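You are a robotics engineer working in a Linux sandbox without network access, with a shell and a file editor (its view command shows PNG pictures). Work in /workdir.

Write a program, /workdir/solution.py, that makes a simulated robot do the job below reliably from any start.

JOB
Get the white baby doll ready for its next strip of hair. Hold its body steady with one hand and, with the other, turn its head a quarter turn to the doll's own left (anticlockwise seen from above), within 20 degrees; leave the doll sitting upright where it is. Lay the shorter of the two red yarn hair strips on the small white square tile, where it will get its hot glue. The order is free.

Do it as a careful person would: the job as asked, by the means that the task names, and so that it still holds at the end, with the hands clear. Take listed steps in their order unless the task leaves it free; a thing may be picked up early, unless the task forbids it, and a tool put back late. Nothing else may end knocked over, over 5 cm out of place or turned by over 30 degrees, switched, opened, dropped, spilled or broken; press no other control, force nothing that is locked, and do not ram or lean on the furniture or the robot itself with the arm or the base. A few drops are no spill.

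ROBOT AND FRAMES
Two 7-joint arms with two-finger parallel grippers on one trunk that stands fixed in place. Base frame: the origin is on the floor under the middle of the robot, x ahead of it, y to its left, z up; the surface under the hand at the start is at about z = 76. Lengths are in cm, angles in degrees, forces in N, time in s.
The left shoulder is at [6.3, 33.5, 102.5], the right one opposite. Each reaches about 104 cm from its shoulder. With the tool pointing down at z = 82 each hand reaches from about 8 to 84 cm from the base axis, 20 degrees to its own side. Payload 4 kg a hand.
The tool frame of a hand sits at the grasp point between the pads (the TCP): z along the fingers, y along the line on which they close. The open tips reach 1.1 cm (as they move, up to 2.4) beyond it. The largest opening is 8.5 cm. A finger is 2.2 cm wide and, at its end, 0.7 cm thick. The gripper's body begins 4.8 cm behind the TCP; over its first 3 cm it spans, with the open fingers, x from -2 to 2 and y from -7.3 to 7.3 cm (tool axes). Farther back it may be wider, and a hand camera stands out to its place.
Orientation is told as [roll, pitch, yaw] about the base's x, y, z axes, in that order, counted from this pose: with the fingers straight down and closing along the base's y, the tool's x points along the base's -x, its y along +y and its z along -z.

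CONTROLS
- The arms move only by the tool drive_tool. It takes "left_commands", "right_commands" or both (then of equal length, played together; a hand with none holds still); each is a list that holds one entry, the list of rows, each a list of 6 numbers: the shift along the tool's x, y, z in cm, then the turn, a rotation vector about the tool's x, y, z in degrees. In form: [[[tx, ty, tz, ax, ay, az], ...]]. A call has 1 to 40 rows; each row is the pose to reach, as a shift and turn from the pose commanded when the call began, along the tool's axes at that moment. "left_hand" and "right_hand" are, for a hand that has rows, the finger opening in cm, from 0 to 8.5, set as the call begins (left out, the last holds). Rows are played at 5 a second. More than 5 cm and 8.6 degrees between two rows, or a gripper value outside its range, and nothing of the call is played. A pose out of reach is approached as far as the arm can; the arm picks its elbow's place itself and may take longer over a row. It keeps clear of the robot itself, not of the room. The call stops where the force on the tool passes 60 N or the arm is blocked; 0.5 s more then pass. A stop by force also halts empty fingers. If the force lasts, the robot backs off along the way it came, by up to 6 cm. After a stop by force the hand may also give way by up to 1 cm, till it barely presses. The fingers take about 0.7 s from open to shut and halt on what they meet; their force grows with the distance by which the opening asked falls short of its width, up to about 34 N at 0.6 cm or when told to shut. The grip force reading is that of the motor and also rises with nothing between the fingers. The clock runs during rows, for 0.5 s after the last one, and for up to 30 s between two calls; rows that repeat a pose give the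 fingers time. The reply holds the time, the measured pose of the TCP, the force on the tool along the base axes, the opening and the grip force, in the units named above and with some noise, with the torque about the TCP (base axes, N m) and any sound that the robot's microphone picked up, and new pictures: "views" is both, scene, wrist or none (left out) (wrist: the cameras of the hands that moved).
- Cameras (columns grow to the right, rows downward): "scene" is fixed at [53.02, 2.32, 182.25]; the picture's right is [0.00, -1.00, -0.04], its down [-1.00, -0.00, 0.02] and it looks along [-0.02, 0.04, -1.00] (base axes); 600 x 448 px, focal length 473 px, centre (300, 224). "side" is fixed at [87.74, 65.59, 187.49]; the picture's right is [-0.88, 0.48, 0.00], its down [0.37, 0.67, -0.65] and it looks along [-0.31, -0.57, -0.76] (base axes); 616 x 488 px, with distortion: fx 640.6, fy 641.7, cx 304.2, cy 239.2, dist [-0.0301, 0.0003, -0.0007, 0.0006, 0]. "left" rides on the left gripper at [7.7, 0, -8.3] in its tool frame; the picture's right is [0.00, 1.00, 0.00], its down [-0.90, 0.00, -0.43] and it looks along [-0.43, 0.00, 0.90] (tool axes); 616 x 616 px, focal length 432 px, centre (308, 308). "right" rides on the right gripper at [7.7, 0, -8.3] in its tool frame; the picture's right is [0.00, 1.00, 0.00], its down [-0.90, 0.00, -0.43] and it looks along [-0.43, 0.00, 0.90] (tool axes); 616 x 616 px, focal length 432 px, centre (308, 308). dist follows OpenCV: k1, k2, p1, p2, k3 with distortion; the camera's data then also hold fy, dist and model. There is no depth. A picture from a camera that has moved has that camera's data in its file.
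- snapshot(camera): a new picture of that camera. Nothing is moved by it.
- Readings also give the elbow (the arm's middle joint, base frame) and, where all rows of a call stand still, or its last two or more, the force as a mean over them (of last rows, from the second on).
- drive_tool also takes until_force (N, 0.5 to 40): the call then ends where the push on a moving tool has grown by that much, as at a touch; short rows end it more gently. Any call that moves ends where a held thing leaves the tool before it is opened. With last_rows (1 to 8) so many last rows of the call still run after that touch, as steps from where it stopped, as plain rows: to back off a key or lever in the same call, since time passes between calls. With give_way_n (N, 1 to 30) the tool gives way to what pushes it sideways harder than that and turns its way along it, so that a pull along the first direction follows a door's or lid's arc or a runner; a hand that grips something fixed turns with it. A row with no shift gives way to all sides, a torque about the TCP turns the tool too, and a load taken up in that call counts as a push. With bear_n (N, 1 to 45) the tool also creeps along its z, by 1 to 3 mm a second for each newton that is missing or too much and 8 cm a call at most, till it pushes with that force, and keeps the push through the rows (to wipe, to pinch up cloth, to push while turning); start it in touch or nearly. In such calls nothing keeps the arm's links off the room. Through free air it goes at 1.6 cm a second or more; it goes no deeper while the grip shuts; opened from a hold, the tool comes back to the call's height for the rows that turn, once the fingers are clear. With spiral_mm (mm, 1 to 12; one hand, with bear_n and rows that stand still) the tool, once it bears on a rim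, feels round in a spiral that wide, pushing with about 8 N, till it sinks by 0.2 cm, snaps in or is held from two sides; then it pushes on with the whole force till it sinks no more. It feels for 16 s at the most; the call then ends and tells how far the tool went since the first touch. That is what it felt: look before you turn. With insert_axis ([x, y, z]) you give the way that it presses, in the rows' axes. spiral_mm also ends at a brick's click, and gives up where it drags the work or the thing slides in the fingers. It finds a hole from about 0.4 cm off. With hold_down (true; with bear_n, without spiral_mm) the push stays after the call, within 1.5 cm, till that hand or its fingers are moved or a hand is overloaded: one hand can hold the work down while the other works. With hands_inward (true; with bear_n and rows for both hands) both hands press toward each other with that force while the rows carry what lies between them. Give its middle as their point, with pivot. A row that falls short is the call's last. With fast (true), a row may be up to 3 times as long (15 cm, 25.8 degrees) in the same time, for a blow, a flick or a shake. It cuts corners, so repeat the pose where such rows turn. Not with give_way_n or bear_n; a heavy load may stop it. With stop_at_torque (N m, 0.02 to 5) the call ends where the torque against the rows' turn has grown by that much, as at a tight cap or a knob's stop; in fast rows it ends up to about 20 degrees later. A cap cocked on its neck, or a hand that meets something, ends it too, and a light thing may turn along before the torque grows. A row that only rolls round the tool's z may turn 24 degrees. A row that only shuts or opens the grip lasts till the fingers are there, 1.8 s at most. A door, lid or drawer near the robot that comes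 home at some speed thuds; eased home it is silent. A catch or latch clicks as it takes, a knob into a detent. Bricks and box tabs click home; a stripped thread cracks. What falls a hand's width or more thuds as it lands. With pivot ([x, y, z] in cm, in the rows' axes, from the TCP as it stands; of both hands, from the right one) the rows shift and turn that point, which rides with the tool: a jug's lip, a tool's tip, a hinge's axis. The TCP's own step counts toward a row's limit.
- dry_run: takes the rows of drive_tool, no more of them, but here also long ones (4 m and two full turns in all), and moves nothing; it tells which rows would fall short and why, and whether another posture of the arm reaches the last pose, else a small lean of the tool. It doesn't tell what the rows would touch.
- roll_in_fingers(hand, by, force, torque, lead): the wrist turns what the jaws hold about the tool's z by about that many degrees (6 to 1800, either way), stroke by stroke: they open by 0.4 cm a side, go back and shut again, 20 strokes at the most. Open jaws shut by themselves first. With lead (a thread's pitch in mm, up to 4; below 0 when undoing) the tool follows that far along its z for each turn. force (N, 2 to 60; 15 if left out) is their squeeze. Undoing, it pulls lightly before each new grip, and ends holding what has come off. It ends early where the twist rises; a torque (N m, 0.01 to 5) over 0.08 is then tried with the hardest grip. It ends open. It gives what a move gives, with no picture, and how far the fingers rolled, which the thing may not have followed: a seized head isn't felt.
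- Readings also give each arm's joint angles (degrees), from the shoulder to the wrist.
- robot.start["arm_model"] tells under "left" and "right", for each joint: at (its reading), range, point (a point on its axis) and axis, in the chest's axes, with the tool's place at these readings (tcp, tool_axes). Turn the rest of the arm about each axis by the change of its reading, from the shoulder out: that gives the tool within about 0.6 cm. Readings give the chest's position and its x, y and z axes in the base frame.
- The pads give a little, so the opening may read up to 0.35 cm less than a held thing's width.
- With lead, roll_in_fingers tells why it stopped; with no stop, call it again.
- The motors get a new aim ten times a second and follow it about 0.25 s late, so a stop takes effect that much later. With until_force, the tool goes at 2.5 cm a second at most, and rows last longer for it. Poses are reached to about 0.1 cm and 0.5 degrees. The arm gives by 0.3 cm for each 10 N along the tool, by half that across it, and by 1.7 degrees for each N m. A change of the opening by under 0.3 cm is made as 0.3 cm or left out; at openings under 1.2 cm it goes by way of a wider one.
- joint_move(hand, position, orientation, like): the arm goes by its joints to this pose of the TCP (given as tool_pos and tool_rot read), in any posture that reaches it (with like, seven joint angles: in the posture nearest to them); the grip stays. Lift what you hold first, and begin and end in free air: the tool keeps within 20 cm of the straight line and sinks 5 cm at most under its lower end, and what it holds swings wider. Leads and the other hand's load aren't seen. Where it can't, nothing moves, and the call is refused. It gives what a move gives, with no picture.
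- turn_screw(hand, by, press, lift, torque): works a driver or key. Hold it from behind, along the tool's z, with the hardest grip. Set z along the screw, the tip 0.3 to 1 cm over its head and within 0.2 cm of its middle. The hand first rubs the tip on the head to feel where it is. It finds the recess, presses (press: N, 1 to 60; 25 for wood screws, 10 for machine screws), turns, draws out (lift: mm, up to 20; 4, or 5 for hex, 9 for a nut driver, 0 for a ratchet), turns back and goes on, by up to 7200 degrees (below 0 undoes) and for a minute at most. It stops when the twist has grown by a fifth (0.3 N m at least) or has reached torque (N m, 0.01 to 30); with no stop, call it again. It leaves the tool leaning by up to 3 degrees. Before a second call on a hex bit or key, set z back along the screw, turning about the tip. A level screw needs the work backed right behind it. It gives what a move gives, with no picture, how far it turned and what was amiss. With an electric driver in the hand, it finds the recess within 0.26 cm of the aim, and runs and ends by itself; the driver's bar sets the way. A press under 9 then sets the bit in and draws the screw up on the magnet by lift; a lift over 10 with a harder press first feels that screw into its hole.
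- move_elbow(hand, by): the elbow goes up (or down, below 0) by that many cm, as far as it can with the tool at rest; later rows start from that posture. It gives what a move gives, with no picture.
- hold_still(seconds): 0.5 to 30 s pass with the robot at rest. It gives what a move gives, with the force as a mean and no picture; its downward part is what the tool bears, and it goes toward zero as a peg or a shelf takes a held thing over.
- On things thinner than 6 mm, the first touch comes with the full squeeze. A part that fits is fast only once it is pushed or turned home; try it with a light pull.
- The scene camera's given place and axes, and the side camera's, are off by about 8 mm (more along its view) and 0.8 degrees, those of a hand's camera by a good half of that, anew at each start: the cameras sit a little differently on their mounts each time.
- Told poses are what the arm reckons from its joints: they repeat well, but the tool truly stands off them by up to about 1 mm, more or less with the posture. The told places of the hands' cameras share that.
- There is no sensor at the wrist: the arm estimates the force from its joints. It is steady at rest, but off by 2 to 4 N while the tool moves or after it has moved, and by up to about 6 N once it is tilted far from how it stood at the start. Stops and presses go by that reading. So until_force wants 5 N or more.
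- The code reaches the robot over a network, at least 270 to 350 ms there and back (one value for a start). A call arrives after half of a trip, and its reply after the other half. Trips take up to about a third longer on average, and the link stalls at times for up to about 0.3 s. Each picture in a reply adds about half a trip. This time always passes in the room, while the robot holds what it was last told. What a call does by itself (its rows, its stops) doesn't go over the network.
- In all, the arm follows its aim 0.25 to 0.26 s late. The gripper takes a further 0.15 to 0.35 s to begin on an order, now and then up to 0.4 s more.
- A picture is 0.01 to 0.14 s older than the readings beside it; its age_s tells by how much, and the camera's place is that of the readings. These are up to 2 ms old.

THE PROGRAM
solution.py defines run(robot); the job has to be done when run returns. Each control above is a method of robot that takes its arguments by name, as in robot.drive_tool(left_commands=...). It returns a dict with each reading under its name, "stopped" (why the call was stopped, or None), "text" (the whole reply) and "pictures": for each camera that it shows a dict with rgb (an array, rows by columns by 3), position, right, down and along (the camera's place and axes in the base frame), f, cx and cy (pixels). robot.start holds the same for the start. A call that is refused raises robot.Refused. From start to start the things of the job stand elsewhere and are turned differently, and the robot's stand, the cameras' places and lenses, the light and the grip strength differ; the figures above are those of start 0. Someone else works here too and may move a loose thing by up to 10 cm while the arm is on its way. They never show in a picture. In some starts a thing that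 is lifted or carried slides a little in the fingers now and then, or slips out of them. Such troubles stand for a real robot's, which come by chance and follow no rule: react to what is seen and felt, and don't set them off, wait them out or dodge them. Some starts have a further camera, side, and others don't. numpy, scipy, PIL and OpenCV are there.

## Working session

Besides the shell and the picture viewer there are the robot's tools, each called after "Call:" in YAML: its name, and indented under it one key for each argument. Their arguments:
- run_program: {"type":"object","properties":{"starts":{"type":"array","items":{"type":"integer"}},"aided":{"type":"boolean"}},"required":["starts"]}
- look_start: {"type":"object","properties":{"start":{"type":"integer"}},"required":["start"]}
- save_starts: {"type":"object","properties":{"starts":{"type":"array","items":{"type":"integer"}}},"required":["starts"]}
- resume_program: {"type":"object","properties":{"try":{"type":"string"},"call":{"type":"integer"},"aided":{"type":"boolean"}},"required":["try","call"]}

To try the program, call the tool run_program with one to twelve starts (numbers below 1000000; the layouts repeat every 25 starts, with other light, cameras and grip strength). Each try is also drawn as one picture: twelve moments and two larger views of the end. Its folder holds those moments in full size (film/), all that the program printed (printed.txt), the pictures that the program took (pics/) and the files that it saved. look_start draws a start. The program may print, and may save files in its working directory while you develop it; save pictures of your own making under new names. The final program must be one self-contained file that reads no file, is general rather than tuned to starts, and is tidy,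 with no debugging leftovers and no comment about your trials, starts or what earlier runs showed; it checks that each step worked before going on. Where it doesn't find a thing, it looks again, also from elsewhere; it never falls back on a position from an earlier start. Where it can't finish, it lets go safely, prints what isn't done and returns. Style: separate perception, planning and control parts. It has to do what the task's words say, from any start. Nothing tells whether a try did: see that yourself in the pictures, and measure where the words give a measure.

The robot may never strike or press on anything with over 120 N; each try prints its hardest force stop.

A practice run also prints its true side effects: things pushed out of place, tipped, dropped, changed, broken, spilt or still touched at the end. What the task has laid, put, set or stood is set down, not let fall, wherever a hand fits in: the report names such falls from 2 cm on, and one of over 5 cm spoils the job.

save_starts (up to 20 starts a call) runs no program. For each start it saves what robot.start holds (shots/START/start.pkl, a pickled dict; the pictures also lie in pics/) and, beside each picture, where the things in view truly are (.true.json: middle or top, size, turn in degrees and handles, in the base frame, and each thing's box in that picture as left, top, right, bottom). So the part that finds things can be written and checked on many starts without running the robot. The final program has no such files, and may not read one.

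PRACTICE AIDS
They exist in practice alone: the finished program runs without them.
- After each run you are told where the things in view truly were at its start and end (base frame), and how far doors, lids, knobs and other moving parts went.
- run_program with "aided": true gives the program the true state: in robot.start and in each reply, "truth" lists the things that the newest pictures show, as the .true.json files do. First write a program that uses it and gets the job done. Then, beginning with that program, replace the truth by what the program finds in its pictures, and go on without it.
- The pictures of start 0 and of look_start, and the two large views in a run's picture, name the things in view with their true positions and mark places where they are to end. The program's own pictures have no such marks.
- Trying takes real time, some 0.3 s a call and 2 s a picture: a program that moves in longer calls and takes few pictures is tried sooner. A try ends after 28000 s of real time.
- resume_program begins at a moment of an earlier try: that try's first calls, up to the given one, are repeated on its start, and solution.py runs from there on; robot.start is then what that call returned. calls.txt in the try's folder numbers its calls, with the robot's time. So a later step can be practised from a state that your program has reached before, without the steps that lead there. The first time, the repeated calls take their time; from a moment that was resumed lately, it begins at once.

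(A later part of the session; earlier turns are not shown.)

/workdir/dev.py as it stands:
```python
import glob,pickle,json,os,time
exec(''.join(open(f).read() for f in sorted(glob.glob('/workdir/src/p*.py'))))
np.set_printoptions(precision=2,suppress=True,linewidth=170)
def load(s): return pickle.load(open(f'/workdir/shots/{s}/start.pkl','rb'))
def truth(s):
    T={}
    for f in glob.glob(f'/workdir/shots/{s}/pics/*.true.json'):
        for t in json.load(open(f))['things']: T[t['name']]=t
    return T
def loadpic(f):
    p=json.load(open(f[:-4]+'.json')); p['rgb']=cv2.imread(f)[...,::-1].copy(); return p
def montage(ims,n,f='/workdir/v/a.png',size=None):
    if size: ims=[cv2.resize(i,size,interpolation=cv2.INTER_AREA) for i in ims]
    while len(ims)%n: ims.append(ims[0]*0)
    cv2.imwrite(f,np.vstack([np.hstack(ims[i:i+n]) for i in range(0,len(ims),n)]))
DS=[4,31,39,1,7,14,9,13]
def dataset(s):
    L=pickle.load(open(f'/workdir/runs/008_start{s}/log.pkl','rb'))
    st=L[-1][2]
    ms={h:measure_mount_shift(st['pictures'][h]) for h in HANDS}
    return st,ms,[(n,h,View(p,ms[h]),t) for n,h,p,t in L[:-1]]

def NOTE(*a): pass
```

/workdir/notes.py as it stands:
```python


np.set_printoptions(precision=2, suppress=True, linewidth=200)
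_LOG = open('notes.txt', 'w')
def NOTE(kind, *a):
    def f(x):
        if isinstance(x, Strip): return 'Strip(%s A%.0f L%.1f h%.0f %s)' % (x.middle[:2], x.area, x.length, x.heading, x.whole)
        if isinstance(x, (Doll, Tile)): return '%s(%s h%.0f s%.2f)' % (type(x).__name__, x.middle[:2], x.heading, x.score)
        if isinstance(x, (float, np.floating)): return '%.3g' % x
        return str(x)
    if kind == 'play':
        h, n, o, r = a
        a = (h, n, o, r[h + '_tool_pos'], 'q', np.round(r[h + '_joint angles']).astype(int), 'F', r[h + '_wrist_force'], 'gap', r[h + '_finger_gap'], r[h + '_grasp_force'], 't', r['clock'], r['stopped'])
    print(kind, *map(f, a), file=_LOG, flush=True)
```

View /workdir/v/a.png

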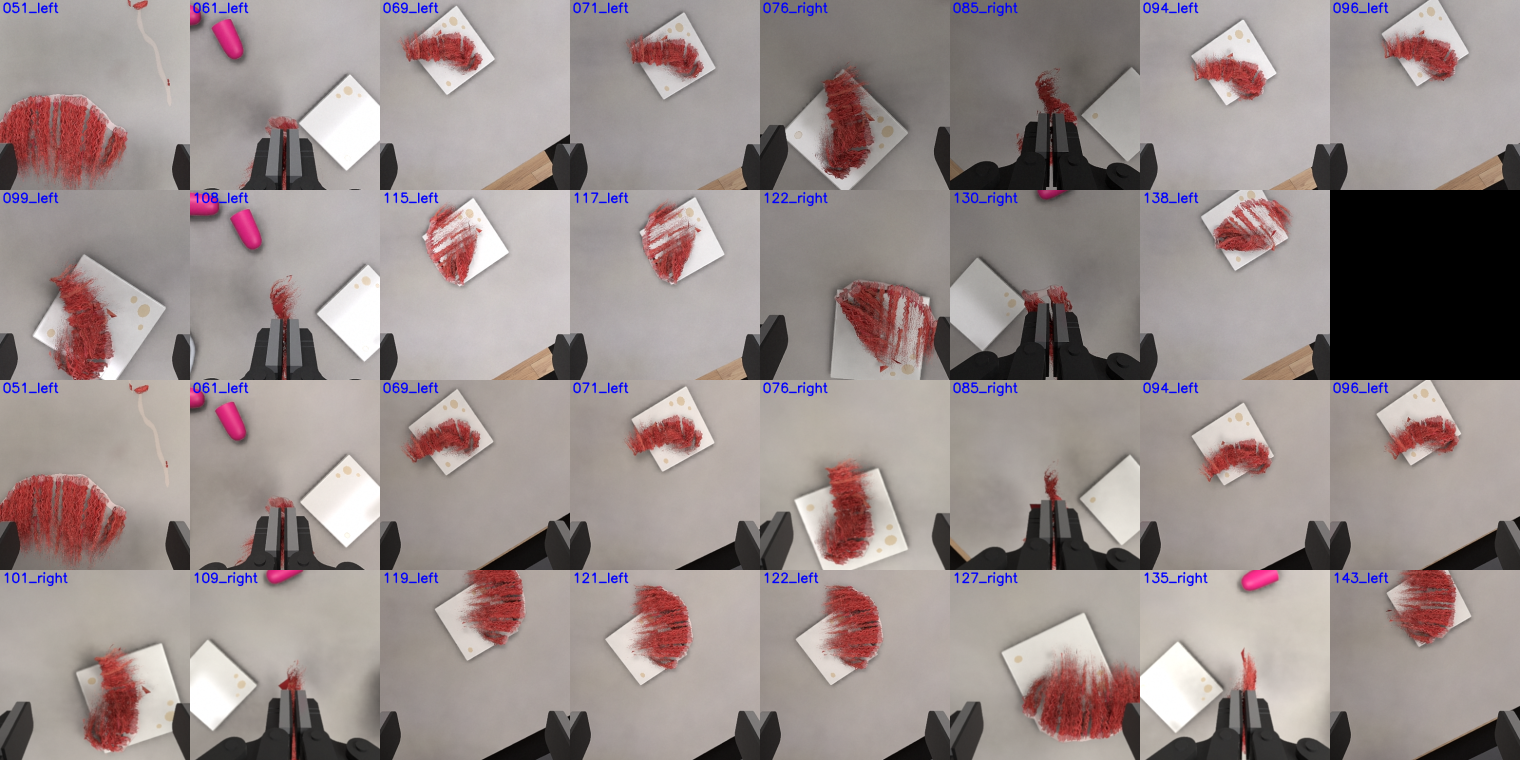

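```bash
cd /workdir && ls && cat build.sh && wc -l src/*.py && cat src/p4_plan.py
```

```text
__pycache__
build.sh
dev.py
ed.py
exp_common.py
f1.py
f2.py
f3.py
f4.py
f5.py
faults.py
fitdoll.py
fitmodel.py
grid.py
kin0.py
lib0.py
m1.py
margins.py
mont.py
notes.py
patches.pkl
pics
runs
shots
show.py
sm.sh
solution.py
src
start0
t1.py
t10.py
t11.py
t12.py
t13.py
t14.py
t15.py
t16.py
t17.py
t18.py
t19.py
t2.py
t20.py
t3.py
t4.py
t5.py
t6.py
t7.py
t8.py
t9.py
tab.py
v
#!/bin/bash
# build.sh [extra files]: development build with notes; build.sh final: without
cd /workdir
if [ "$1" = final ]; then cat src/p*.py | grep -v '^ *NOTE(' > solution.py; else cat src/p*.py notes.py "$@" > solution.py; fi
python3 -m py_compile solution.py && wc -l solution.py
   56 src/p0_head.py
  136 src/p1_view.py
  141 src/p2_doll.py
  156 src/p3_flat.py
  262 src/p4_plan.py
  133 src/p5_control.py
  270 src/p6_job.py
 1154 total


# =============================================================================
# Planning
# =============================================================================

SAFE_Z = TABLE_Z + 17.0  # a hand at this height passes over the doll
HIGH_Z = TABLE_Z + 28.0  # from this height on an arm may swing by its joints
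HOVER = 4.0  # how high over the strip the last look at it is taken
UPPER_ARM, FOREARM = 42.1, 31.4
ARM_SPAN = (28.0, 72.0)  # how near to and how far from its shoulder a wrist gets
WRIST_IN_TOOL = np.array([0.0, 0.0, -31.0])
TIP_IN_TOOL = np.array([-1.1, 0.0, 2.3])  # the lowest corner of a leaning hand's shut fingers

# The hand's shape as balls: (x, y, z, radius) in its tool frame.
HAND_BALLS = np.array([(0, 0, 0.5, 2.0), (0, 0, -3.5, 3.5), (0, 2, -6.5, 3.3), (0, -2, -6.5, 3.3),
                       (-2, 0, -10, 4.5), (8.4, 0, -10, 3.8), (0, 0, -16, 5.0), (0, 0, -24, 5.0)])


@dataclass(frozen=True)
class Pose:
    position: np.ndarray
    axes: np.ndarray  # the tool's x, y and z as columns

    def point(self, in_tool):
        return self.position + np.asarray(in_tool) @ self.axes.T

    def shifted(self, shift):
        return Pose(self.position + shift, self.axes)

    def drawn_back(self, distance):
        return self.shifted(-distance * self.axes[:, 2])

    def at_height(self, z):
        return self.shifted((z - self.position[2]) * UP)

    def turned(self, pivot, angle):
        """This pose turned about the upright line through the pivot."""
        turn = turn_about("z", angle)
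        return Pose(pivot + turn @ (self.position - pivot), turn @ self.axes)

    def row_to(self, other):
        """The shift and the turn that lead to the other pose, along this one's axes."""
        turn = Rotation.from_matrix(self.axes.T @ other.axes).as_rotvec(degrees=True)
        return np.concatenate([(other.position - self.position) @ self.axes, turn])


def axes_of(swing, camera):
    """Tool axes: fingers down with the camera toward that heading, then swung by a level rotation vector."""
    upright = turn_about("z", camera) @ np.diag([1.0, -1.0, -1.0])
    return Rotation.from_rotvec(swing, degrees=True).as_matrix() @ upright


def attitude(toward, lean, camera=None):
    """Tool axes whose fingers lean toward a heading; the camera rides on that side unless told otherwise."""
    return axes_of(lean * direction(toward - 90), toward if camera is None else camera)


def swing_and_camera(hand, axes):
    """The inverse of axes_of, with the camera's heading counted so as not to cross the wrist's stop."""
    swing = unit(np.cross(-UP, axes[:, 2])) * np.degrees(np.arccos(np.clip(-axes[2, 2], -1, 1)))
    camera = heading_of(Rotation.from_rotvec(-swing, degrees=True).apply(axes[:, 0]))
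    inward = -45 * SIDE[hand]
    return swing, inward + wrap(camera - inward)


def pose_between(hand, start, end, share):
    (swing, camera), (end_swing, end_camera) = (swing_and_camera(hand, pose.axes) for pose in (start, end))
    return Pose(start.position + share * (end.position - start.position),
                axes_of(swing + share * (end_swing - swing), camera + share * (end_camera - camera)))


def steps_along(hand, poses, step, turn):
    """Poses no more than a step and a turn apart, on straight lines from the first pose (left out) on."""
    steps = []
    for start, end in zip(poses, poses[1:]):
        (swing, camera), (end_swing, end_camera) = (swing_and_camera(hand, pose.axes) for pose in (start, end))
        angle = np.linalg.norm(end_swing - swing) + abs(end_camera - camera)
        count = int(np.ceil(max(np.linalg.norm(end.position - start.position) / step, angle / turn, 1)))
        steps += [pose_between(hand, start, end, (index + 1) / count) for index in range(count)]
    return steps


def other_hand(hand):
    return HANDS[1 - HANDS.index(hand)]


def clearance(poses, doll, hang=0.0):
    """The least gap between the doll and a hand at those poses, with a strip of that length hanging from it."""
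    if doll is None:
        return np.inf
    body = doll.middle + DOLL_BALLS[:, :3] @ turn_about("z", doll.heading).T
    centres = np.array([np.vstack([pose.point(HAND_BALLS[:, :3]), pose.point(TIP_IN_TOOL) - 0.6 * hang * UP])
                        for pose in poses])
    radii = np.append(HAND_BALLS[:, 3], 0.45 * hang)
    return float((np.linalg.norm(centres[:, :, None] - body, axis=3) - radii[:, None] - DOLL_BALLS[:, 3]).min())


@dataclass(frozen=True)
class DollPlan:
    """One hand takes the hips from behind; the other watches from above, then takes the head."""
    holder: str
    turner: str
    swing: float  # of the holding hand round the doll, where it can't get straight behind it
    lean: float  # of the turning hand, where it can't reach straight down
    toward: float  # the heading of that lean halfway through the turn

    def behind(self, doll, distance, height):
        return Pose(doll.point(-distance, height), attitude(doll.heading, 63)).turned(doll.middle, self.swing)

    def on_hips(self, doll):
        return self.behind(doll, 1.8, 2.4)

    def off_hips(self, doll):
        return self.behind(doll, 8.0, 4.5)

    def on_head(self, doll, turn):
        """The fingers take the head aslant, where they miss its ears and its nose."""
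        pose = Pose(doll.point(0, 11.3), attitude(self.toward - 45, self.lean, doll.heading - 45))
        return pose.turned(doll.middle, turn)

    def over_head(self, doll, turn):
        return self.on_head(doll, turn).drawn_back(8.5)


@dataclass(frozen=True)
class Pinch:
    """A pinch near one end of the strip, from which it hangs straight and can be trailed out flat again."""
    hand: str
    strip: Strip
    toward: float  # the heading of the hand's lean
    lean: float
    end: int  # 1 for the end that the strip's heading points to, -1 for the other
    hang: float  # how far the strip will hang down from the fingers

    @cached_property
    def along(self):
        """The line on which the fingers shut, pointing to the pinched end."""
        line = direction(self.toward + 90)
        return line * np.copysign(1, self.end * line @ direction(self.strip.heading))

    @cached_property
    def place(self):
        aim = self.strip.middle + 0.28 * self.strip.extent(self.toward + 90) * self.along
        return self.strip.cells[np.argmin(np.linalg.norm(self.strip.cells - aim, axis=1))]

    def pose(self, tip, turn=0.0):
        axes = attitude(self.toward + turn, self.lean)
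        return Pose(tip - axes @ TIP_IN_TOOL, axes)

    def over_strip(self, height):
        return self.pose(self.place + (TABLE_Z + height - self.place[2]) * UP)

    def lifted(self):
        """Up and back over the strip's middle, so that it is peeled off the table and hangs just clear."""
        return self.over_strip(self.hang + 1.5).shifted(self.strip.middle - self.place)

    def laying(self, tile, turn):
        """The way over the tile: the free end lands first and the rest is drawn out behind the fingers."""
        rotation = turn_about("z", turn)
        last = tile.middle + rotation @ (self.place - self.strip.middle)
        way = [(1.15, self.hang + 1.0), (1.1, 0.85 * self.hang), (0.6, 0.5 * self.hang), (0.2, 1.0), (0.0, 0.5)]
        return [self.pose(last - back * self.hang * rotation @ self.along + up * UP, turn) for back, up in way]


class Planner:
    """Chooses hands and poses that the arms reach and that keep clear of the doll."""

    def __init__(self, start):
        chest, axes = np.array(start["chest position"]), np.array(start["chest axes"])
        self.shoulder = {hand: chest + np.array(start["arm_model"][hand]["point"][1]) @ axes for hand in HANDS}

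    def reaches(self, hand, poses):
        spans = [np.linalg.norm(pose.point(WRIST_IN_TOOL) - self.shoulder[hand]) for pose in poses]
        return ARM_SPAN[0] <= min(spans) and max(spans) <= ARM_SPAN[1]

    def bearing(self, hand, place):
        return heading_of(place - self.shoulder[hand])

    def nearer_first(self, place):
        return sorted(HANDS, key=lambda hand: level_distance(place, self.shoulder[hand]))

    def elbow_up(self, hand, pose):
        """The joint angles that reach the pose with the elbow at its highest."""
        wrist = pose.point(WRIST_IN_TOOL) - self.shoulder[hand]
        span = np.linalg.norm(wrist)
        cosines = [wrist[2] / span, (span ** 2 + UPPER_ARM ** 2 - FOREARM ** 2) / (2 * span * UPPER_ARM),
                   (span ** 2 - UPPER_ARM ** 2 - FOREARM ** 2) / (2 * UPPER_ARM * FOREARM)]
        slope, lift, bend = np.degrees(np.arccos(np.clip(cosines, -1, 1)))
        forearm = turn_about("z", heading_of(wrist)) @ turn_about("y", slope - lift + bend)
        at_wrist = Rotation.from_matrix(forearm.T @ pose.axes @ turn_about("z", 180))
        roll, pitch, spin = at_wrist.as_euler("ZYZ", degrees=True)
        side = SIDE[hand]
        return np.array([-side * heading_of(wrist), slope - lift, 0.0, bend, side * roll, pitch, side * spin])

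    @staticmethod
    def lookout(hand, swing=0.0, lean=45.0):
        """A pose high on the hand's own side that looks across the table; a hand also waits there."""
        return Pose(np.array([58.0, 30.0 * SIDE[hand], TABLE_Z + 42]), attitude((swing - 28) * SIDE[hand], lean))

    def look_pose(self, hand, place):
        """A pose at the safe height whose camera has the place just above the middle of its picture."""
        for lean in range(10, 71, 10):
            axes = attitude(self.bearing(hand, place), lean)
            sight = axes @ CAMERA_AXES_IN_TOOL.T @ [0.0, -0.2, 1.0]
            camera = axes @ CAMERA_IN_TOOL
            pose = Pose(place + sight * (SAFE_Z + camera[2] - place[2]) / sight[2] - camera, axes)
            if self.reaches(hand, [pose]):
                return pose
        return self.lookout(hand)

    def plan_doll(self, doll):
        choices = itertools.product((0, -10, 10, -20, 20), (0, 10, 20), self.nearer_first(doll.middle))
        for swing, lean, turner in choices:
            plan = DollPlan(other_hand(turner), turner, swing, lean, self.bearing(turner, doll.middle))
            turning = [pose(doll, turn) for pose in (plan.over_head, plan.on_head) for turn in (0, 90)]
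            if self.reaches(turner, turning) and self.reaches(plan.holder, [plan.on_hips(doll)]):
                return plan
        raise Trouble("the doll is out of the two hands' reach")

    def plan_pinch(self, strip, tile, doll, first_end, open_length):
        """The pinch that leans least, shuts most nearly along the strip and lets it be laid on the tile.

        A folded strip is best taken by its narrower end, from which it falls open.
        """
        def cost(choice):
            lean, angle, _, end = choice
            return 2 * lean + abs(abs(angle) - 90) + (end != first_end) + (end != 1) * 30 * folded

        folded = max(open_length - strip.length, 0.0)
        choices = itertools.product((20, 30, 40, 50), range(-180, 180, 15), self.nearer_first(strip.middle), (1, -1))
        for lean, angle, hand, end in sorted(choices, key=cost):
            pinch = Pinch(hand, strip, wrap(strip.heading + angle), lean, end, 0.8 * open_length)
            poses = [pinch.over_strip(0), pinch.over_strip(HOVER), pinch.lifted()]
            if (abs(wrap(pinch.toward - self.bearing(hand, strip.middle))) <= 75 and self.reaches(hand, poses)
                    and clearance(poses, doll) >= 1.5 and self.plan_laying(pinch, tile, doll)):
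                return pinch
        raise Trouble("no hand can take the strip where it lies")

    def plan_laying(self, pinch, tile, doll):
        """The way that lays the strip along a diagonal of the tile, else along an edge; None if there is none."""
        def twist(turn):
            return abs(wrap(pinch.toward + turn - self.bearing(pinch.hand, tile.middle)))

        for line in (tile.heading + 45, tile.heading):
            for turn in sorted(wrap(line - pinch.strip.heading + np.arange(0, 360, 90)), key=twist):
                way = pinch.laying(tile, turn)
                if (twist(turn) <= 100 and self.reaches(pinch.hand, way) and clearance(way, doll) >= 1.5
                        and clearance(way[:1], doll, pinch.hang) >= 0.5):
                    return way
        return None

    def plan_carry(self, pinch, start, end, doll):
        """A low way between two poses, round the doll; over it only where there is no other."""
        aside = direction(heading_of(end.position - start.position) + 90)
        needed = min(3.0, clearance([start, end], doll, pinch.hang) - 0.2)
        for offset in sorted(range(-24, 25, 4), key=abs):
            via = pose_between(pinch.hand, start, end, 0.5).shifted(offset * aside)
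            poses = steps_along(pinch.hand, [start, via, end], 2.0, 8.0)
            if self.reaches(pinch.hand, poses) and clearance(poses, doll, pinch.hang) >= needed:
                return [via, end]
        return [start.at_height(SAFE_Z + pinch.hang), end.at_height(SAFE_Z + pinch.hang), end]
```

```bash
cd /workdir && cat src/p6_job.py
```

```text
# =============================================================================
# The job
# =============================================================================

WORK_MIDDLE = np.array([62.0, 0.0, TABLE_Z])
WORK_REACH = 45.0
NEARBY = 14.0  # how far around its last place a thing is sought first
LOOKOUTS = ((0, 45), (-60, 35), (20, 52), (-20, 15))  # swing and lean of each
HIP_WIDTH = 5.4
HEAD_WIDTH = 5.6
QUARTER_TURN = 90.0
TRIES = 6


class Scout:
    """Moves the hands' cameras about to find things, and keeps where each was last seen."""

    def __init__(self, rig, planner):
        self.rig = rig
        self.planner = planner
        self.doll = self.best_find(find_doll, rig.start_views)
        self.tile = self.best_find(find_tile, rig.start_views)
        self.strip = None
        self.length_limit = 2 * TILE_SIDE  # set between the two strips' lengths once both are seen

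    @staticmethod
    def best_find(find, views):
        return best_of(find(view, WORK_MIDDLE, WORK_REACH) for view in views)

    def park(self, *hands):
        for hand in hands:
            self.rig.travel_high(hand, self.planner.lookout(hand))

    def lookout_views(self, hands):
        """A view for each of the hands, from one lookout after another."""
        for swing, lean in LOOKOUTS:
            for hand in hands:
                self.rig.travel_high(hand, self.planner.lookout(hand, swing, lean))
            yield [self.rig.look(hand) for hand in hands]

    def search(self, find, name, hands=HANDS):
        for views in self.lookout_views(hands):
            found = self.best_find(find, views + [self.rig.look(camera) for camera in self.rig.fixed_cameras])
            if found:
                return found
        raise Trouble(f"the {name} is nowhere to be seen")

    def search_shorter_strip(self):
        patches = {hand: [] for hand in HANDS}
        for views in self.lookout_views(HANDS):
            for hand, view in zip(HANDS, views):
                patches[hand] += find_red_patches(view, WORK_MIDDLE + [15, 0, 0], WORK_REACH + 10)
            strips = lying_strips(patches["left"], patches["right"])
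            NOTE("strips", *strips)
            if len(strips) >= 2:
                self.length_limit = (strips[0].length + strips[1].length) / 2
                return strips[0]
        if strips and strips[0].length < self.length_limit:
            print("Only one strip is to be seen; it is short enough to suit the tile.")
            return strips[0]
        raise Trouble("the shorter strip is nowhere to be seen")

    def look_closely(self, thing, find, search):
        """Find a thing anew from right above it, following it or searching for it if it has moved."""
        for _ in range(TRIES):
            thing = thing or search()
            hand = self.planner.nearer_first(thing.middle)[0]
            self.park(other_hand(hand))
            self.rig.travel(hand, self.planner.look_pose(hand, thing.middle))
            view = self.rig.look(hand)
            seen = find(view, thing.middle, NEARBY)
            NOTE("close", seen)
            if seen and level_distance(seen.middle, thing.middle) < 4:
                return seen, view
            thing = seen
        raise Trouble("what was seen from afar is not there from close by")

    def locate_doll(self):
        self.doll, _ = self.look_closely(self.doll, find_doll, partial(self.search, find_doll, "doll"))

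    def locate_tile(self):
        self.tile, _ = self.look_closely(self.tile, find_tile, partial(self.search, find_tile, "tile"))

    def locate_strip(self):
        """Also looks for the tile in the same view, where the strip may hide it."""
        def find(view, middle, reach):
            return find_strip(view, middle, reach, self.length_limit)

        strip, view = self.look_closely(self.strip, find, self.search_shorter_strip)
        self.strip = headed_by_strands(view, strip)
        if self.tile and level_distance(self.strip.middle, self.tile.middle) < TILE_SIDE:
            self.tile = find_tile(view, self.tile.middle, NEARBY) or self.tile

    def confirm_doll(self, camera):
        """Check that the doll still sits upright where the hands take it to be."""
        expected = self.doll
        seen = find_doll(self.rig.look(camera), expected.middle, NEARBY, expected)
        NOTE("doll", seen)
        if seen is None:
            raise Trouble("the doll is not seen sitting upright")
        self.doll = seen
        if level_distance(seen.middle, expected.middle) > 1.0 or abs(wrap(seen.heading - expected.heading)) > 15:
            raise Trouble("the doll has moved")


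class HeadTurning:
    name = "turning the doll's head"

    def __init__(self, rig, planner, scout):
        self.rig, self.planner, self.scout = rig, planner, scout
        self.turn = 0.0  # of the head so far

    def attempt(self):
        self.scout.locate_doll()
        plan = self.planner.plan_doll(self.scout.doll)
        self.scout.park(plan.turner)
        try:
            self.hold_body(plan)
            self.turn_head(plan)
            self.let_go_and_check(plan)
        finally:
            for hand in (plan.turner, plan.holder):
                self.rig.open_fingers(hand)
                self.rig.rise(hand)

    def hold_body(self, plan):
        rig, scout = self.rig, self.scout
        rig.travel_high(plan.holder, plan.behind(scout.doll, 12, HIGH_Z - TABLE_Z))
        rig.travel(plan.turner, plan.over_head(scout.doll, self.turn))
        scout.confirm_doll(plan.turner)
        rig.move(plan.holder, plan.behind(scout.doll, 11, 10), plan.off_hips(scout.doll), step=2.5)
        scout.confirm_doll(plan.turner)
        rig.move(plan.holder, plan.on_hips(scout.doll), step=0.5, until_force=12)
        scout.confirm_doll(plan.turner)
        rig.grasp(plan.holder, HIP_WIDTH)
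        scout.confirm_doll(plan.turner)

    def turn_head(self, plan):
        rig, doll = self.rig, self.scout.doll
        rig.move(plan.turner, plan.on_head(doll, self.turn), step=0.8)
        rig.grasp(plan.turner, HEAD_WIDTH)
        start = rig.pose(plan.turner)
        missing = QUARTER_TURN - self.turn
        angles = np.linspace(0, missing, int(abs(missing) / 4) + 2)[1:]
        stopped = rig.play(plan.turner, [start.row_to(start.turned(doll.middle, angle)) for angle in angles])
        self.turn += Rotation.from_matrix(rig.pose(plan.turner).axes @ start.axes.T).as_rotvec(degrees=True)[2]
        rig.check_grasp(plan.turner, HEAD_WIDTH)
        rig.check_grasp(plan.holder, HIP_WIDTH)
        if stopped or abs(self.turn - QUARTER_TURN) > 8:
            raise Trouble("the hand did not get all the way round")

    def let_go_and_check(self, plan):
        """See that the doll sits by itself, and how far its ear has come round."""
        rig, scout = self.rig, self.scout
        rig.open_fingers(plan.turner)
        rig.move(plan.turner, plan.over_head(scout.doll, self.turn), step=1.5)
        rig.open_fingers(plan.holder)
        for swing in (0, -25, 25):
            rig.move(plan.holder, plan.off_hips(scout.doll).turned(scout.doll.middle, swing), step=1.5)
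            scout.confirm_doll(plan.turner)
            seen = measure_head_turn(rig.look(plan.holder), scout.doll)
            NOTE("head turn", seen, self.turn)
            if seen is not None:
                self.turn = seen
                break
        else:
            print("The doll's ear is not to be seen, so the head's turn is known from the wrist alone.")
        if abs(self.turn - QUARTER_TURN) > 12:
            raise Trouble(f"the head stands at {self.turn:.0f} degrees")


class StripLaying:
    name = "laying the shorter strip on the tile"

    def __init__(self, rig, planner, scout):
        self.rig, self.planner, self.scout = rig, planner, scout
        self.open_strip = None  # as it looked before it was touched
        self.end = 1  # by which to take it; the other is tried after a miss
        self.layings = 0

    def attempt(self):
        scout = self.scout
        if self.open_strip is None:
            scout.locate_tile()
        scout.locate_strip()
        self.open_strip = self.open_strip or scout.strip
        pinch = self.planner.plan_pinch(scout.strip, scout.tile, scout.doll, self.end, self.open_strip.length)
        NOTE("pinch", pinch.hand, pinch.place, pinch.toward, pinch.lean, pinch.end, pinch.hang)
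        scout.park(other_hand(pinch.hand))
        try:
            self.pick(pinch)
            self.rig.move(pinch.hand, *self.carry(pinch), step=0.8)
            self.layings += 1
        finally:
            scout.strip = scout.strip.moved_to(self.rig.pose(pinch.hand).point(TIP_IN_TOOL))
            self.rig.release_yarn(pinch.hand)
        self.check()

    def pick(self, pinch):
        rig, hand = self.rig, pinch.hand
        hover = pinch.over_strip(HOVER)
        rig.travel(hand, hover.drawn_back(8).at_height(SAFE_Z))
        rig.move(hand, hover.drawn_back(5), hover, step=2.5)
        if not lies_as_before(rig.look(hand), pinch.strip):
            raise Trouble("the strip has moved")
        rig.set_fingers(hand, PINCH_OPENING)
        rig.move(hand, pinch.over_strip(2.0), step=1.0)
        if not rig.lower_to_touch(hand, 3.0):
            raise Trouble("the fingers did not get down to the strip")
        rig.set_fingers(hand, 0.0, bear_n=8)
        if rig.holds_yarn(hand):
            rig.move(hand, pinch.lifted(), step=1.0, opening=0.0)
        if not rig.holds_yarn(hand):
            self.end = -self.end
            raise Trouble("the fingers have not got the strip")

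    def carry(self, pinch):
        """Bring the strip to where its laying begins, see that the tile is there, and give the rest of the way."""
        rig, scout, hand = self.rig, self.scout, pinch.hand
        for _ in range(TRIES):
            expected = scout.tile
            way = self.planner.plan_laying(pinch, expected, scout.doll)
            if way is None:
                raise Trouble("this hand can't lay the strip where the tile is")
            rig.move(hand, *self.planner.plan_carry(pinch, rig.pose(hand), way[0], scout.doll), step=2.0, turn=5.0)
            if not rig.holds_yarn(hand):
                raise Trouble("the strip has slipped from the fingers")
            seen, tolerance = find_tile(rig.look(hand), expected.middle, NEARBY), 0.7
            if seen is None:
                seen, tolerance = scout.search(find_tile, "tile", [other_hand(hand)]), 2.0
            if level_distance(seen.middle, expected.middle) < tolerance:
                return way[1:]
            scout.tile = seen
        raise Trouble("the tile does not stay in place")

    def check(self):
        """The strip has to lie about the tile's middle; a folded one is given three layings to fall open."""
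        self.scout.locate_strip()
        strip, tile = self.scout.strip, self.scout.tile
        NOTE("laid", strip.middle - tile.middle, strip.area / self.open_strip.area)
        if level_distance(strip.middle, tile.middle) > 1.8:
            raise Trouble("the strip lies off the tile's middle")
        if strip.area < 0.7 * self.open_strip.area and self.layings < 3:
            raise Trouble("the strip lies folded")


def succeeds(name, attempt):
    """Try a part of the job, anew after any trouble; tells whether it got done."""
    for _ in range(TRIES):
        try:
            attempt()
            return True
        except Trouble as trouble:
            print(f"While {name}: {trouble}.")
    print(f"Not done: {name}.")
    return False


def run(robot):
    planner = Planner(robot.start)
    rig = Rig(robot, planner)
    scout = Scout(rig, planner)
    head, strip = HeadTurning(rig, planner, scout), StripLaying(rig, planner, scout)
    outcomes = [succeeds(head.name, head.attempt),
                succeeds(strip.name, strip.attempt),
                succeeds("taking the hands clear", partial(scout.park, *HANDS))]
    if all(outcomes):
        print("Done: the head is turned and the shorter strip lies on the tile.")
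```

```bash
cd /workdir && cat src/p3_flat.py src/p0_head.py
```

```text
# --- The tile and the strips -------------------------------------------------

TILE_SIDE = 7.5
TILE_TOP = TABLE_Z + 0.6


@dataclass(frozen=True)
class Tile:
    middle: np.ndarray  # of its top face
    heading: float  # of one of its edges
    score: float


@dataclass(frozen=True)
class Strip:
    cells: np.ndarray  # the points of the table that it covers
    area: float
    heading: float  # along its length
    whole: bool  # no part of it is out of sight

    @cached_property
    def middle(self):
        return self.cells.mean(0)

    def extent(self, heading):
        return float(np.ptp(self.cells @ direction(heading)))

    @property
    def length(self):
        return self.extent(self.heading)

    def moved_to(self, place):
        return replace(self, cells=self.cells + (place - self.middle) * [1, 1, 0])


def level_cells(middle, reach, step, height):
    """A level square grid of points; its rows run along x and its columns along y."""
    axis = np.arange(-reach, reach + step / 2, step)
    return grid_of(middle[0] + axis, middle[1] + axis, [height]).reshape(len(axis), len(axis), 3)


def main_heading(spread):
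    """The heading of the longest axis of a level 2 by 2 spread."""
    return heading_of(np.linalg.eigh(spread)[1][:, 1])


def round_patch(radius):
    offsets = np.arange(-int(radius), int(radius) + 1)
    return (np.hypot(*np.meshgrid(offsets, offsets)) <= radius).astype(np.uint8)


def fit_tile(view, middle, reach, step, headings):
    """The best fit of a light square's outline; parts under yarn or out of sight are left out."""
    cells = level_cells(middle, reach + TILE_SIDE, step, TILE_TOP)
    pixels = view.project(cells)
    yarn = cv2.dilate(sample(view.redness, pixels), round_patch(0.5 / step)) > 0.3
    usable = (view.shows_clearly(cells) & ~yarn).astype(np.float32)
    shade = np.log(sample(cv2.GaussianBlur(view.balanced.mean(2), (0, 0), 0.8), pixels) + 0.1)
    slopes = np.array(np.gradient(ndimage.gaussian_filter(shade, 0.8), step))
    slopes *= usable / np.sqrt((slopes ** 2).sum(0) + (0.03 / step) ** 2)
    axis = np.arange(-int(0.8 * TILE_SIDE / step), int(0.8 * TILE_SIDE / step) + 1) * step
    offsets = grid_of(axis, axis, [0.0]).reshape(len(axis), len(axis), 3)
    in_reach = np.abs(cells - cells.mean((0, 1))).max(2) <= reach
    fits = []
    for heading in headings:
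        sides = []
        for outward in heading + np.arange(0, 360, 90):
            out, along = offsets @ direction(outward), offsets @ direction(outward + 90)
            edge = np.maximum(1 - np.abs(out - TILE_SIDE / 2) / step, 0) * (np.abs(along) < 0.45 * TILE_SIDE)
            edge /= edge.sum()
            inward = -np.tensordot(direction(outward)[:2], slopes, 1).astype(np.float32)
            sides.append([cv2.filter2D(image, -1, edge, borderType=cv2.BORDER_CONSTANT) for image in (inward, usable)])
        support, seen = np.swapaxes(sides, 0, 1)
        weakest = ((support + 0.1) / (seen + 0.2)).min(0)
        scores = np.where(in_reach, (support.sum(0) / np.maximum(seen.sum(0), 2.0) + weakest) / 2, -1)
        fits.append(Tile(cells.reshape(-1, 3)[np.argmax(scores)], float(wrap(heading, 90)), float(scores.max())))
    return best_of(fits)


def find_tile(view, middle, reach):
    """The tile, if the view shows it within reach of the middle."""
    tile = fit_tile(view, middle, reach, 0.3, np.arange(0, 90, 6))
    tile = fit_tile(view, tile.middle, 0.6, 0.12, tile.heading + np.arange(-4, 5, 2))
    NOTE("tile", tile)
    return tile if tile.score >= 0.6 else None


def find_red_patches(view, middle, reach):
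    """The patches of red, as if they lay on the table, that are large and broad enough for a strip."""
    step = 0.2
    cells = level_cells(middle, reach, step, TABLE_Z + 0.3)
    clear = view.shows_clearly(cells)
    red = ndimage.gaussian_filter(sample(view.redness, view.project(cells)) * clear, 0.3 / step) > 0.3
    red = cv2.morphologyEx(red.astype(np.uint8), cv2.MORPH_CLOSE, round_patch(0.7 / step))
    red = cv2.morphologyEx(red, cv2.MORPH_OPEN, round_patch(0.6 / step))
    inside = ndimage.binary_erosion(clear, iterations=3)
    labels, count = ndimage.label(red)
    masks = [labels == label for label in range(1, count + 1)]
    patches = [Strip(cells[mask], mask.sum() * step ** 2, main_heading(np.cov(cells[mask][:, :2].T)),
                     bool(inside[mask].all())) for mask in masks if mask.sum() * step ** 2 >= 12]
    return [patch for patch in patches if patch.area >= 2.2 * patch.length]


def find_strip(view, middle, reach, length_limit):
    """The red patch nearest to the middle that is within reach and short enough, if there is one."""
    patches = [patch for patch in find_red_patches(view, middle, reach + 12)
               if level_distance(patch.middle, middle) <= reach and patch.length < length_limit]
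    return min(patches, key=lambda patch: level_distance(patch.middle, middle), default=None)


def headed_by_strands(view, strip):
    """The strip with its heading across the strands, toward its narrower end.

    That holds for a folded strip too: it folds along its strands, and the fold is its wider end.
    """
    cells = level_cells(strip.middle, 2.2, 0.06, strip.middle[2])
    shade = np.log(sample(view.balanced.mean(2), view.project(cells)) + 0.1)
    slopes = np.reshape(np.gradient(ndimage.gaussian_filter(shade, 1.5)), (2, -1))
    slopes /= np.linalg.norm(slopes, axis=0) + 0.01
    heading = main_heading(slopes @ slopes.T)
    along = strip.cells @ direction(heading)
    wider_ahead = np.sum(along > along.max() - 1.5) > np.sum(along < along.min() + 1.5)
    return replace(strip, heading=wrap(heading + 180 * wider_ahead))


def share_near(points, others, distance):
    """The share of the points that lie within that distance of one of the others."""
    return float(np.mean(KDTree(others).query(points)[0] < distance))


def lies_as_before(view, strip):
    """Whether the red that a close view shows around the strip's place is the strip as it was."""
    step = 0.3
    cells = level_cells(strip.middle, 8, step, strip.middle[2]).reshape(-1, 3)
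    red = cells[sample(view.redness, view.project(cells)) > 0.5]
    NOTE("as before", len(red) * 0.09, len(red) and share_near(red, strip.cells, 0.8))
    return len(red) * step ** 2 >= 0.3 * strip.area and share_near(red, strip.cells, 0.8) > 0.85


def look_alike(patch, other):
    """Whether two patches have about the same place and the same shape."""
    moved = other.moved_to(patch.middle)
    overlap = min(share_near(patch.cells, moved.cells, 0.5), share_near(moved.cells, patch.cells, 0.5))
    return level_distance(patch.middle, other.middle) < 3 and overlap > 0.8


def lying_strips(left_patches, right_patches):
    """The patches that look the same from both sides, as only flat things do; the shortest first."""
    strips = []
    for left, right in itertools.product(left_patches, right_patches):
        known = any(level_distance(left.middle, strip.middle) < 6 for strip in strips)
        if not known and (left.whole or right.whole) and look_alike(left, right):
            strips.append(max(left, right, key=lambda patch: (patch.whole, patch.length)))
    return sorted(strips, key=lambda strip: strip.length)
"""Turn the doll's head a quarter turn and lay the shorter yarn strip on the tile.

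The file has four parts: perception (pictures to places), planning (places to
hand poses), control (poses to robot calls) and the job itself.
Lengths are in cm, angles in degrees, places in the robot's base frame.
"""

import itertools
from dataclasses import dataclass, replace
from functools import cached_property, partial

import cv2
import numpy as np
from scipy import ndimage
from scipy.spatial import KDTree
from scipy.spatial.transform import Rotation

TABLE_Z = 76.0
UP = np.array([0.0, 0.0, 1.0])
HANDS = ("left", "right")
SIDE = {"left": 1, "right": -1}


class Trouble(Exception):
    """A step did not go as planned."""


def direction(heading):
    """The level unit vector with that heading."""
    return np.array([np.cos(np.radians(heading)), np.sin(np.radians(heading)), 0.0])


def unit(vectors):
    return vectors / np.maximum(np.linalg.norm(vectors, axis=-1, keepdims=True), 1e-9)


def heading_of(vector):
    return float(np.degrees(np.arctan2(vector[1], vector[0])))


def wrap(angle, period=360.0):
    """The same angle, brought within half a period of zero."""
    return (angle + period / 2) % period - period / 2


def turn_about(axis, angle):
    return Rotation.from_euler(axis, angle, degrees=True).as_matrix()


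def level_distance(a, b):
    return float(np.linalg.norm(np.subtract(a, b)[:2]))


def grid_of(*axes):
    """All combinations of the values on the axes, one to a row."""
    return np.stack(np.meshgrid(*axes, indexing="ij"), -1).reshape(-1, len(axes))
```

```bash
cd /workdir && cat t20.py; cat src/p5_control.py; ls runs | tail -20; ls runs/018_start122 runs/018_start122/pics; cat runs/018_start122/calls.txt | cut -c1-200 | sed -n 50,90p
```

```text
from dev import *
import sys
ims=[]
for d in sys.argv[1:]:
    fs=sorted(glob.glob(d+'/pics/*.png'))[4:]
    ms={h:measure_mount_shift(loadpic(d+f'/pics/000_{h}.png')) for h in HANDS}
    k=[i for i,f in enumerate(fs) if 'left' in f and i+1<len(fs) and 'right' in fs[i+1] and loadpic(f)['position'][2]>120][0]
    row=[]
    for f in fs[k+3:]:
        p=loadpic(f); im=p['rgb'][...,::-1][110:500,110:500].copy()
        if row and len(row)%4==3 and 0: pass
        cv2.putText(im,os.path.basename(f)[:-4],(5,25),0,0.9,(255,0,0),2); row.append(im)
    print(d,len(row)); row=row[:16]; ims+=row+[row[0]*0]*(-len(row)%8)
montage(ims,8,size=(190,190))


# =============================================================================
# Control
# =============================================================================

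FINGERS_DOWN = np.diag([-1.0, 1.0, -1.0])  # the tool axes from which the robot counts its angles
ROWS_PER_CALL = 40
PINCH_OPENING = 2.2


class Rig:
    """The robot's hands and cameras, in terms of poses and views."""

    def __init__(self, robot, planner):
        self.robot = robot
        self.planner = planner
        self.readings = dict(robot.start)
        pictures = robot.start["pictures"]
        self.mount_shift = {hand: measure_mount_shift(pictures[hand]) for hand in HANDS}
        self.start_views = [View(picture, self.mount_shift.get(camera)) for camera, picture in pictures.items()]
        self.fixed_cameras = [camera for camera in pictures if camera not in HANDS]

    def call(self, control, **arguments):
        try:
            self.readings.update(control(**arguments))
        except self.robot.Refused as refusal:
            raise Trouble(f"the robot refused a call ({refusal})") from refusal

    def look(self, camera):
        self.call(self.robot.snapshot, camera=camera)
        shut = camera in HANDS and self.gap(camera) < PINCH_OPENING
        return View(self.readings["pictures"][camera], self.mount_shift.get(camera), shut)

    def pose(self, hand):
        turn = Rotation.from_euler("xyz", self.readings[f"{hand}_tool_rot"], degrees=True).as_matrix()
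        return Pose(np.array(self.readings[f"{hand}_tool_pos"], float), turn @ FINGERS_DOWN)

    def gap(self, hand):
        return self.readings[f"{hand}_finger_gap"]

    def is_at(self, hand, pose):
        error = self.pose(hand).row_to(pose)
        return np.linalg.norm(error[:3]) < 1.2 and np.linalg.norm(error[3:]) < 4

    # --- Moving ---

    def play(self, hand, rows, opening=None, **options):
        """One call of drive_tool; gives the reason if it was stopped."""
        options[f"{hand}_commands"] = [np.asarray(rows, float).tolist()]
        if opening is not None:
            options[f"{hand}_hand"] = opening
        self.call(self.robot.drive_tool, **options)
        NOTE("play", hand, len(rows), opening, self.readings)
        return self.readings["stopped"]

    def move(self, hand, *poses, step=4.0, turn=8.0, **options):
        """Go through the poses in straight lines."""
        steps = steps_along(hand, [self.pose(hand), *poses], step, turn)
        for first in range(0, len(steps), ROWS_PER_CALL):
            part = steps[first:first + ROWS_PER_CALL]
            stopped = self.play(hand, [self.pose(hand).row_to(pose) for pose in part], **options)
            if stopped or not self.is_at(hand, part[-1]):
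                raise Trouble(f"the {hand} hand did not get where it was going ({stopped or 'it fell short'})")

    def rise(self, hand):
        """Draw a low hand back along its fingers, then up to the safe height."""
        if self.pose(hand).position[2] < SAFE_Z - 0.5:
            back = self.pose(hand).drawn_back(7)
            self.move(hand, back, back.at_height(max(SAFE_Z, back.position[2])), step=2.5)

    def travel(self, hand, pose):
        """Take an empty hand to a pose at or above the safe height."""
        if not self.is_at(hand, pose):
            self.rise(hand)
            self.move(hand, pose)

    def travel_high(self, hand, pose):
        """Take an empty hand to a high pose, and its arm to the posture with the elbow up."""
        try:
            self.travel(hand, pose)
        except Trouble:
            if self.pose(hand).position[2] < HIGH_Z - 5:
                raise
        posture = self.planner.elbow_up(hand, pose)
        if self.is_at(hand, pose) and np.abs(self.readings[f"{hand}_joint angles"] - posture).max() < 25:
            return
        angles = Rotation.from_matrix(pose.axes @ FINGERS_DOWN).as_euler("xyz", degrees=True)
        try:
            self.call(self.robot.joint_move, hand=hand, position=pose.position.tolist(),
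                      orientation=angles.tolist(), like=posture.tolist())
            NOTE("play", hand, "joints", posture.round(), self.readings)
        except Trouble:
            if not self.is_at(hand, pose):
                raise

    def lower_to_touch(self, hand, depth):
        """Go down slowly till the fingers touch, by that depth at most; tells whether they did."""
        down = -UP @ self.pose(hand).axes
        drops = np.linspace(0, depth, min(int(depth / 0.2) + 2, ROWS_PER_CALL))[1:]
        return self.play(hand, [[*(down * drop), 0, 0, 0] for drop in drops], until_force=6) is not None

    # --- Gripping ---

    def set_fingers(self, hand, opening, **options):
        self.play(hand, np.zeros((8, 6)), opening, **options)

    def open_fingers(self, hand):
        if self.gap(hand) < FULL_OPENING - 0.3:
            self.set_fingers(hand, FULL_OPENING)

    def grasp(self, hand, width):
        """Shut gently on a thing of about that width, and check that it is between the fingers."""
        self.set_fingers(hand, width + 1.1)
        self.set_fingers(hand, 0.0)
        self.check_grasp(hand, width)

    def check_grasp(self, hand, width):
        if abs(self.gap(hand) - width) > 0.6:
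            raise Trouble(f"the {hand} hand's fingers stand at {self.gap(hand):.1f} cm instead of {width} cm")

    def holds_yarn(self, hand):
        return 0.06 < self.gap(hand) < 1.0

    def release_yarn(self, hand):
        """Set down any yarn in the fingers, let it go and take the hand up."""
        height = self.pose(hand).point(TIP_IN_TOOL)[2] - TILE_TOP
        if self.holds_yarn(hand) and height > 1.0:
            self.lower_to_touch(hand, height - 0.5)
        if self.gap(hand) < FULL_OPENING - 0.3:
            self.set_fingers(hand, max(PINCH_OPENING + 0.3, self.gap(hand) + 0.3))
        self.rise(hand)
        self.open_fingers(hand)
015_start107
015_start109
015_start112
015_start114
016_start107
016_start109
016_start114
017_start107
017_start109
017_start114
018_start115
018_start116
018_start117
018_start118
018_start119
018_start120
018_start121
018_start122
018_start123
018_start124
runs/018_start122:
calls.txt
film
film.png
pics
printed.txt
solution.py

runs/018_start122/pics:
000_left.json
000_left.png
000_right.json
000_right.png
000_scene.json
000_scene.png
000_side.json
000_side.png
005_right.json
005_right.png
010_right.json
010_right.png
013_right.json
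013_right.png
015_right.json
015_right.png
019_right.json
019_right.png
032_right.json
032_right.png
034_left.json
034_left.png
039_left.json
039_left.png
044_left.json
044_left.png
045_right.json
045_right.png
047_left.json
047_left.png
051_left.json
051_left.png
061_left.json
061_left.png
069_left.json
069_left.png
071_left.json
071_left.png
076_right.json
076_right.png
085_right.json
085_right.png
094_left.json
094_left.png
096_left.json
096_left.png
099_left.json
099_left.png
108_left.json
108_left.png
115_left.json
115_left.png
117_left.json
117_left.png
122_right.json
122_right.png
130_right.json
130_right.png
138_left.json
138_left.png
50 134.3 s snapshot
51 135.8 s drive_tool
52 136.1 s snapshot
53 139.1 s drive_tool
54 142.4 s drive_tool
55 145.1 s drive_tool
56 145.4 s snapshot
57 148.8 s drive_tool
58 150.2 s drive_tool
59 152.7 s drive_tool
60 156.2 s drive_tool
61 159.0 s drive_tool
62 161.1 s drive_tool
63 161.5 s snapshot
64 166.5 s drive_tool
65 169.3 s drive_tool
66 171.4 s drive_tool
67 174.6 s drive_tool
68 177.9 s drive_tool
69 180.6 s drive_tool
70 180.9 s snapshot
71 182.4 s drive_tool
72 182.7 s snapshot
73 186.1 s drive_tool
74 187.9 s drive_tool
75 188.2 s snapshot
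76 191.8 s drive_tool
77 193.1 s drive_tool
78 195.5 s drive_tool
79 199.0 s drive_tool
80 201.8 s drive_tool
81 207.1 s drive_tool
82 207.4 s snapshot
83 212.4 s drive_tool
84 215.3 s drive_tool
85 217.5 s drive_tool
86 220.7 s drive_tool
87 222.1 s drive_tool
88 222.4 s snapshot
89 223.9 s drive_tool
90 224.2 s snapshot
```

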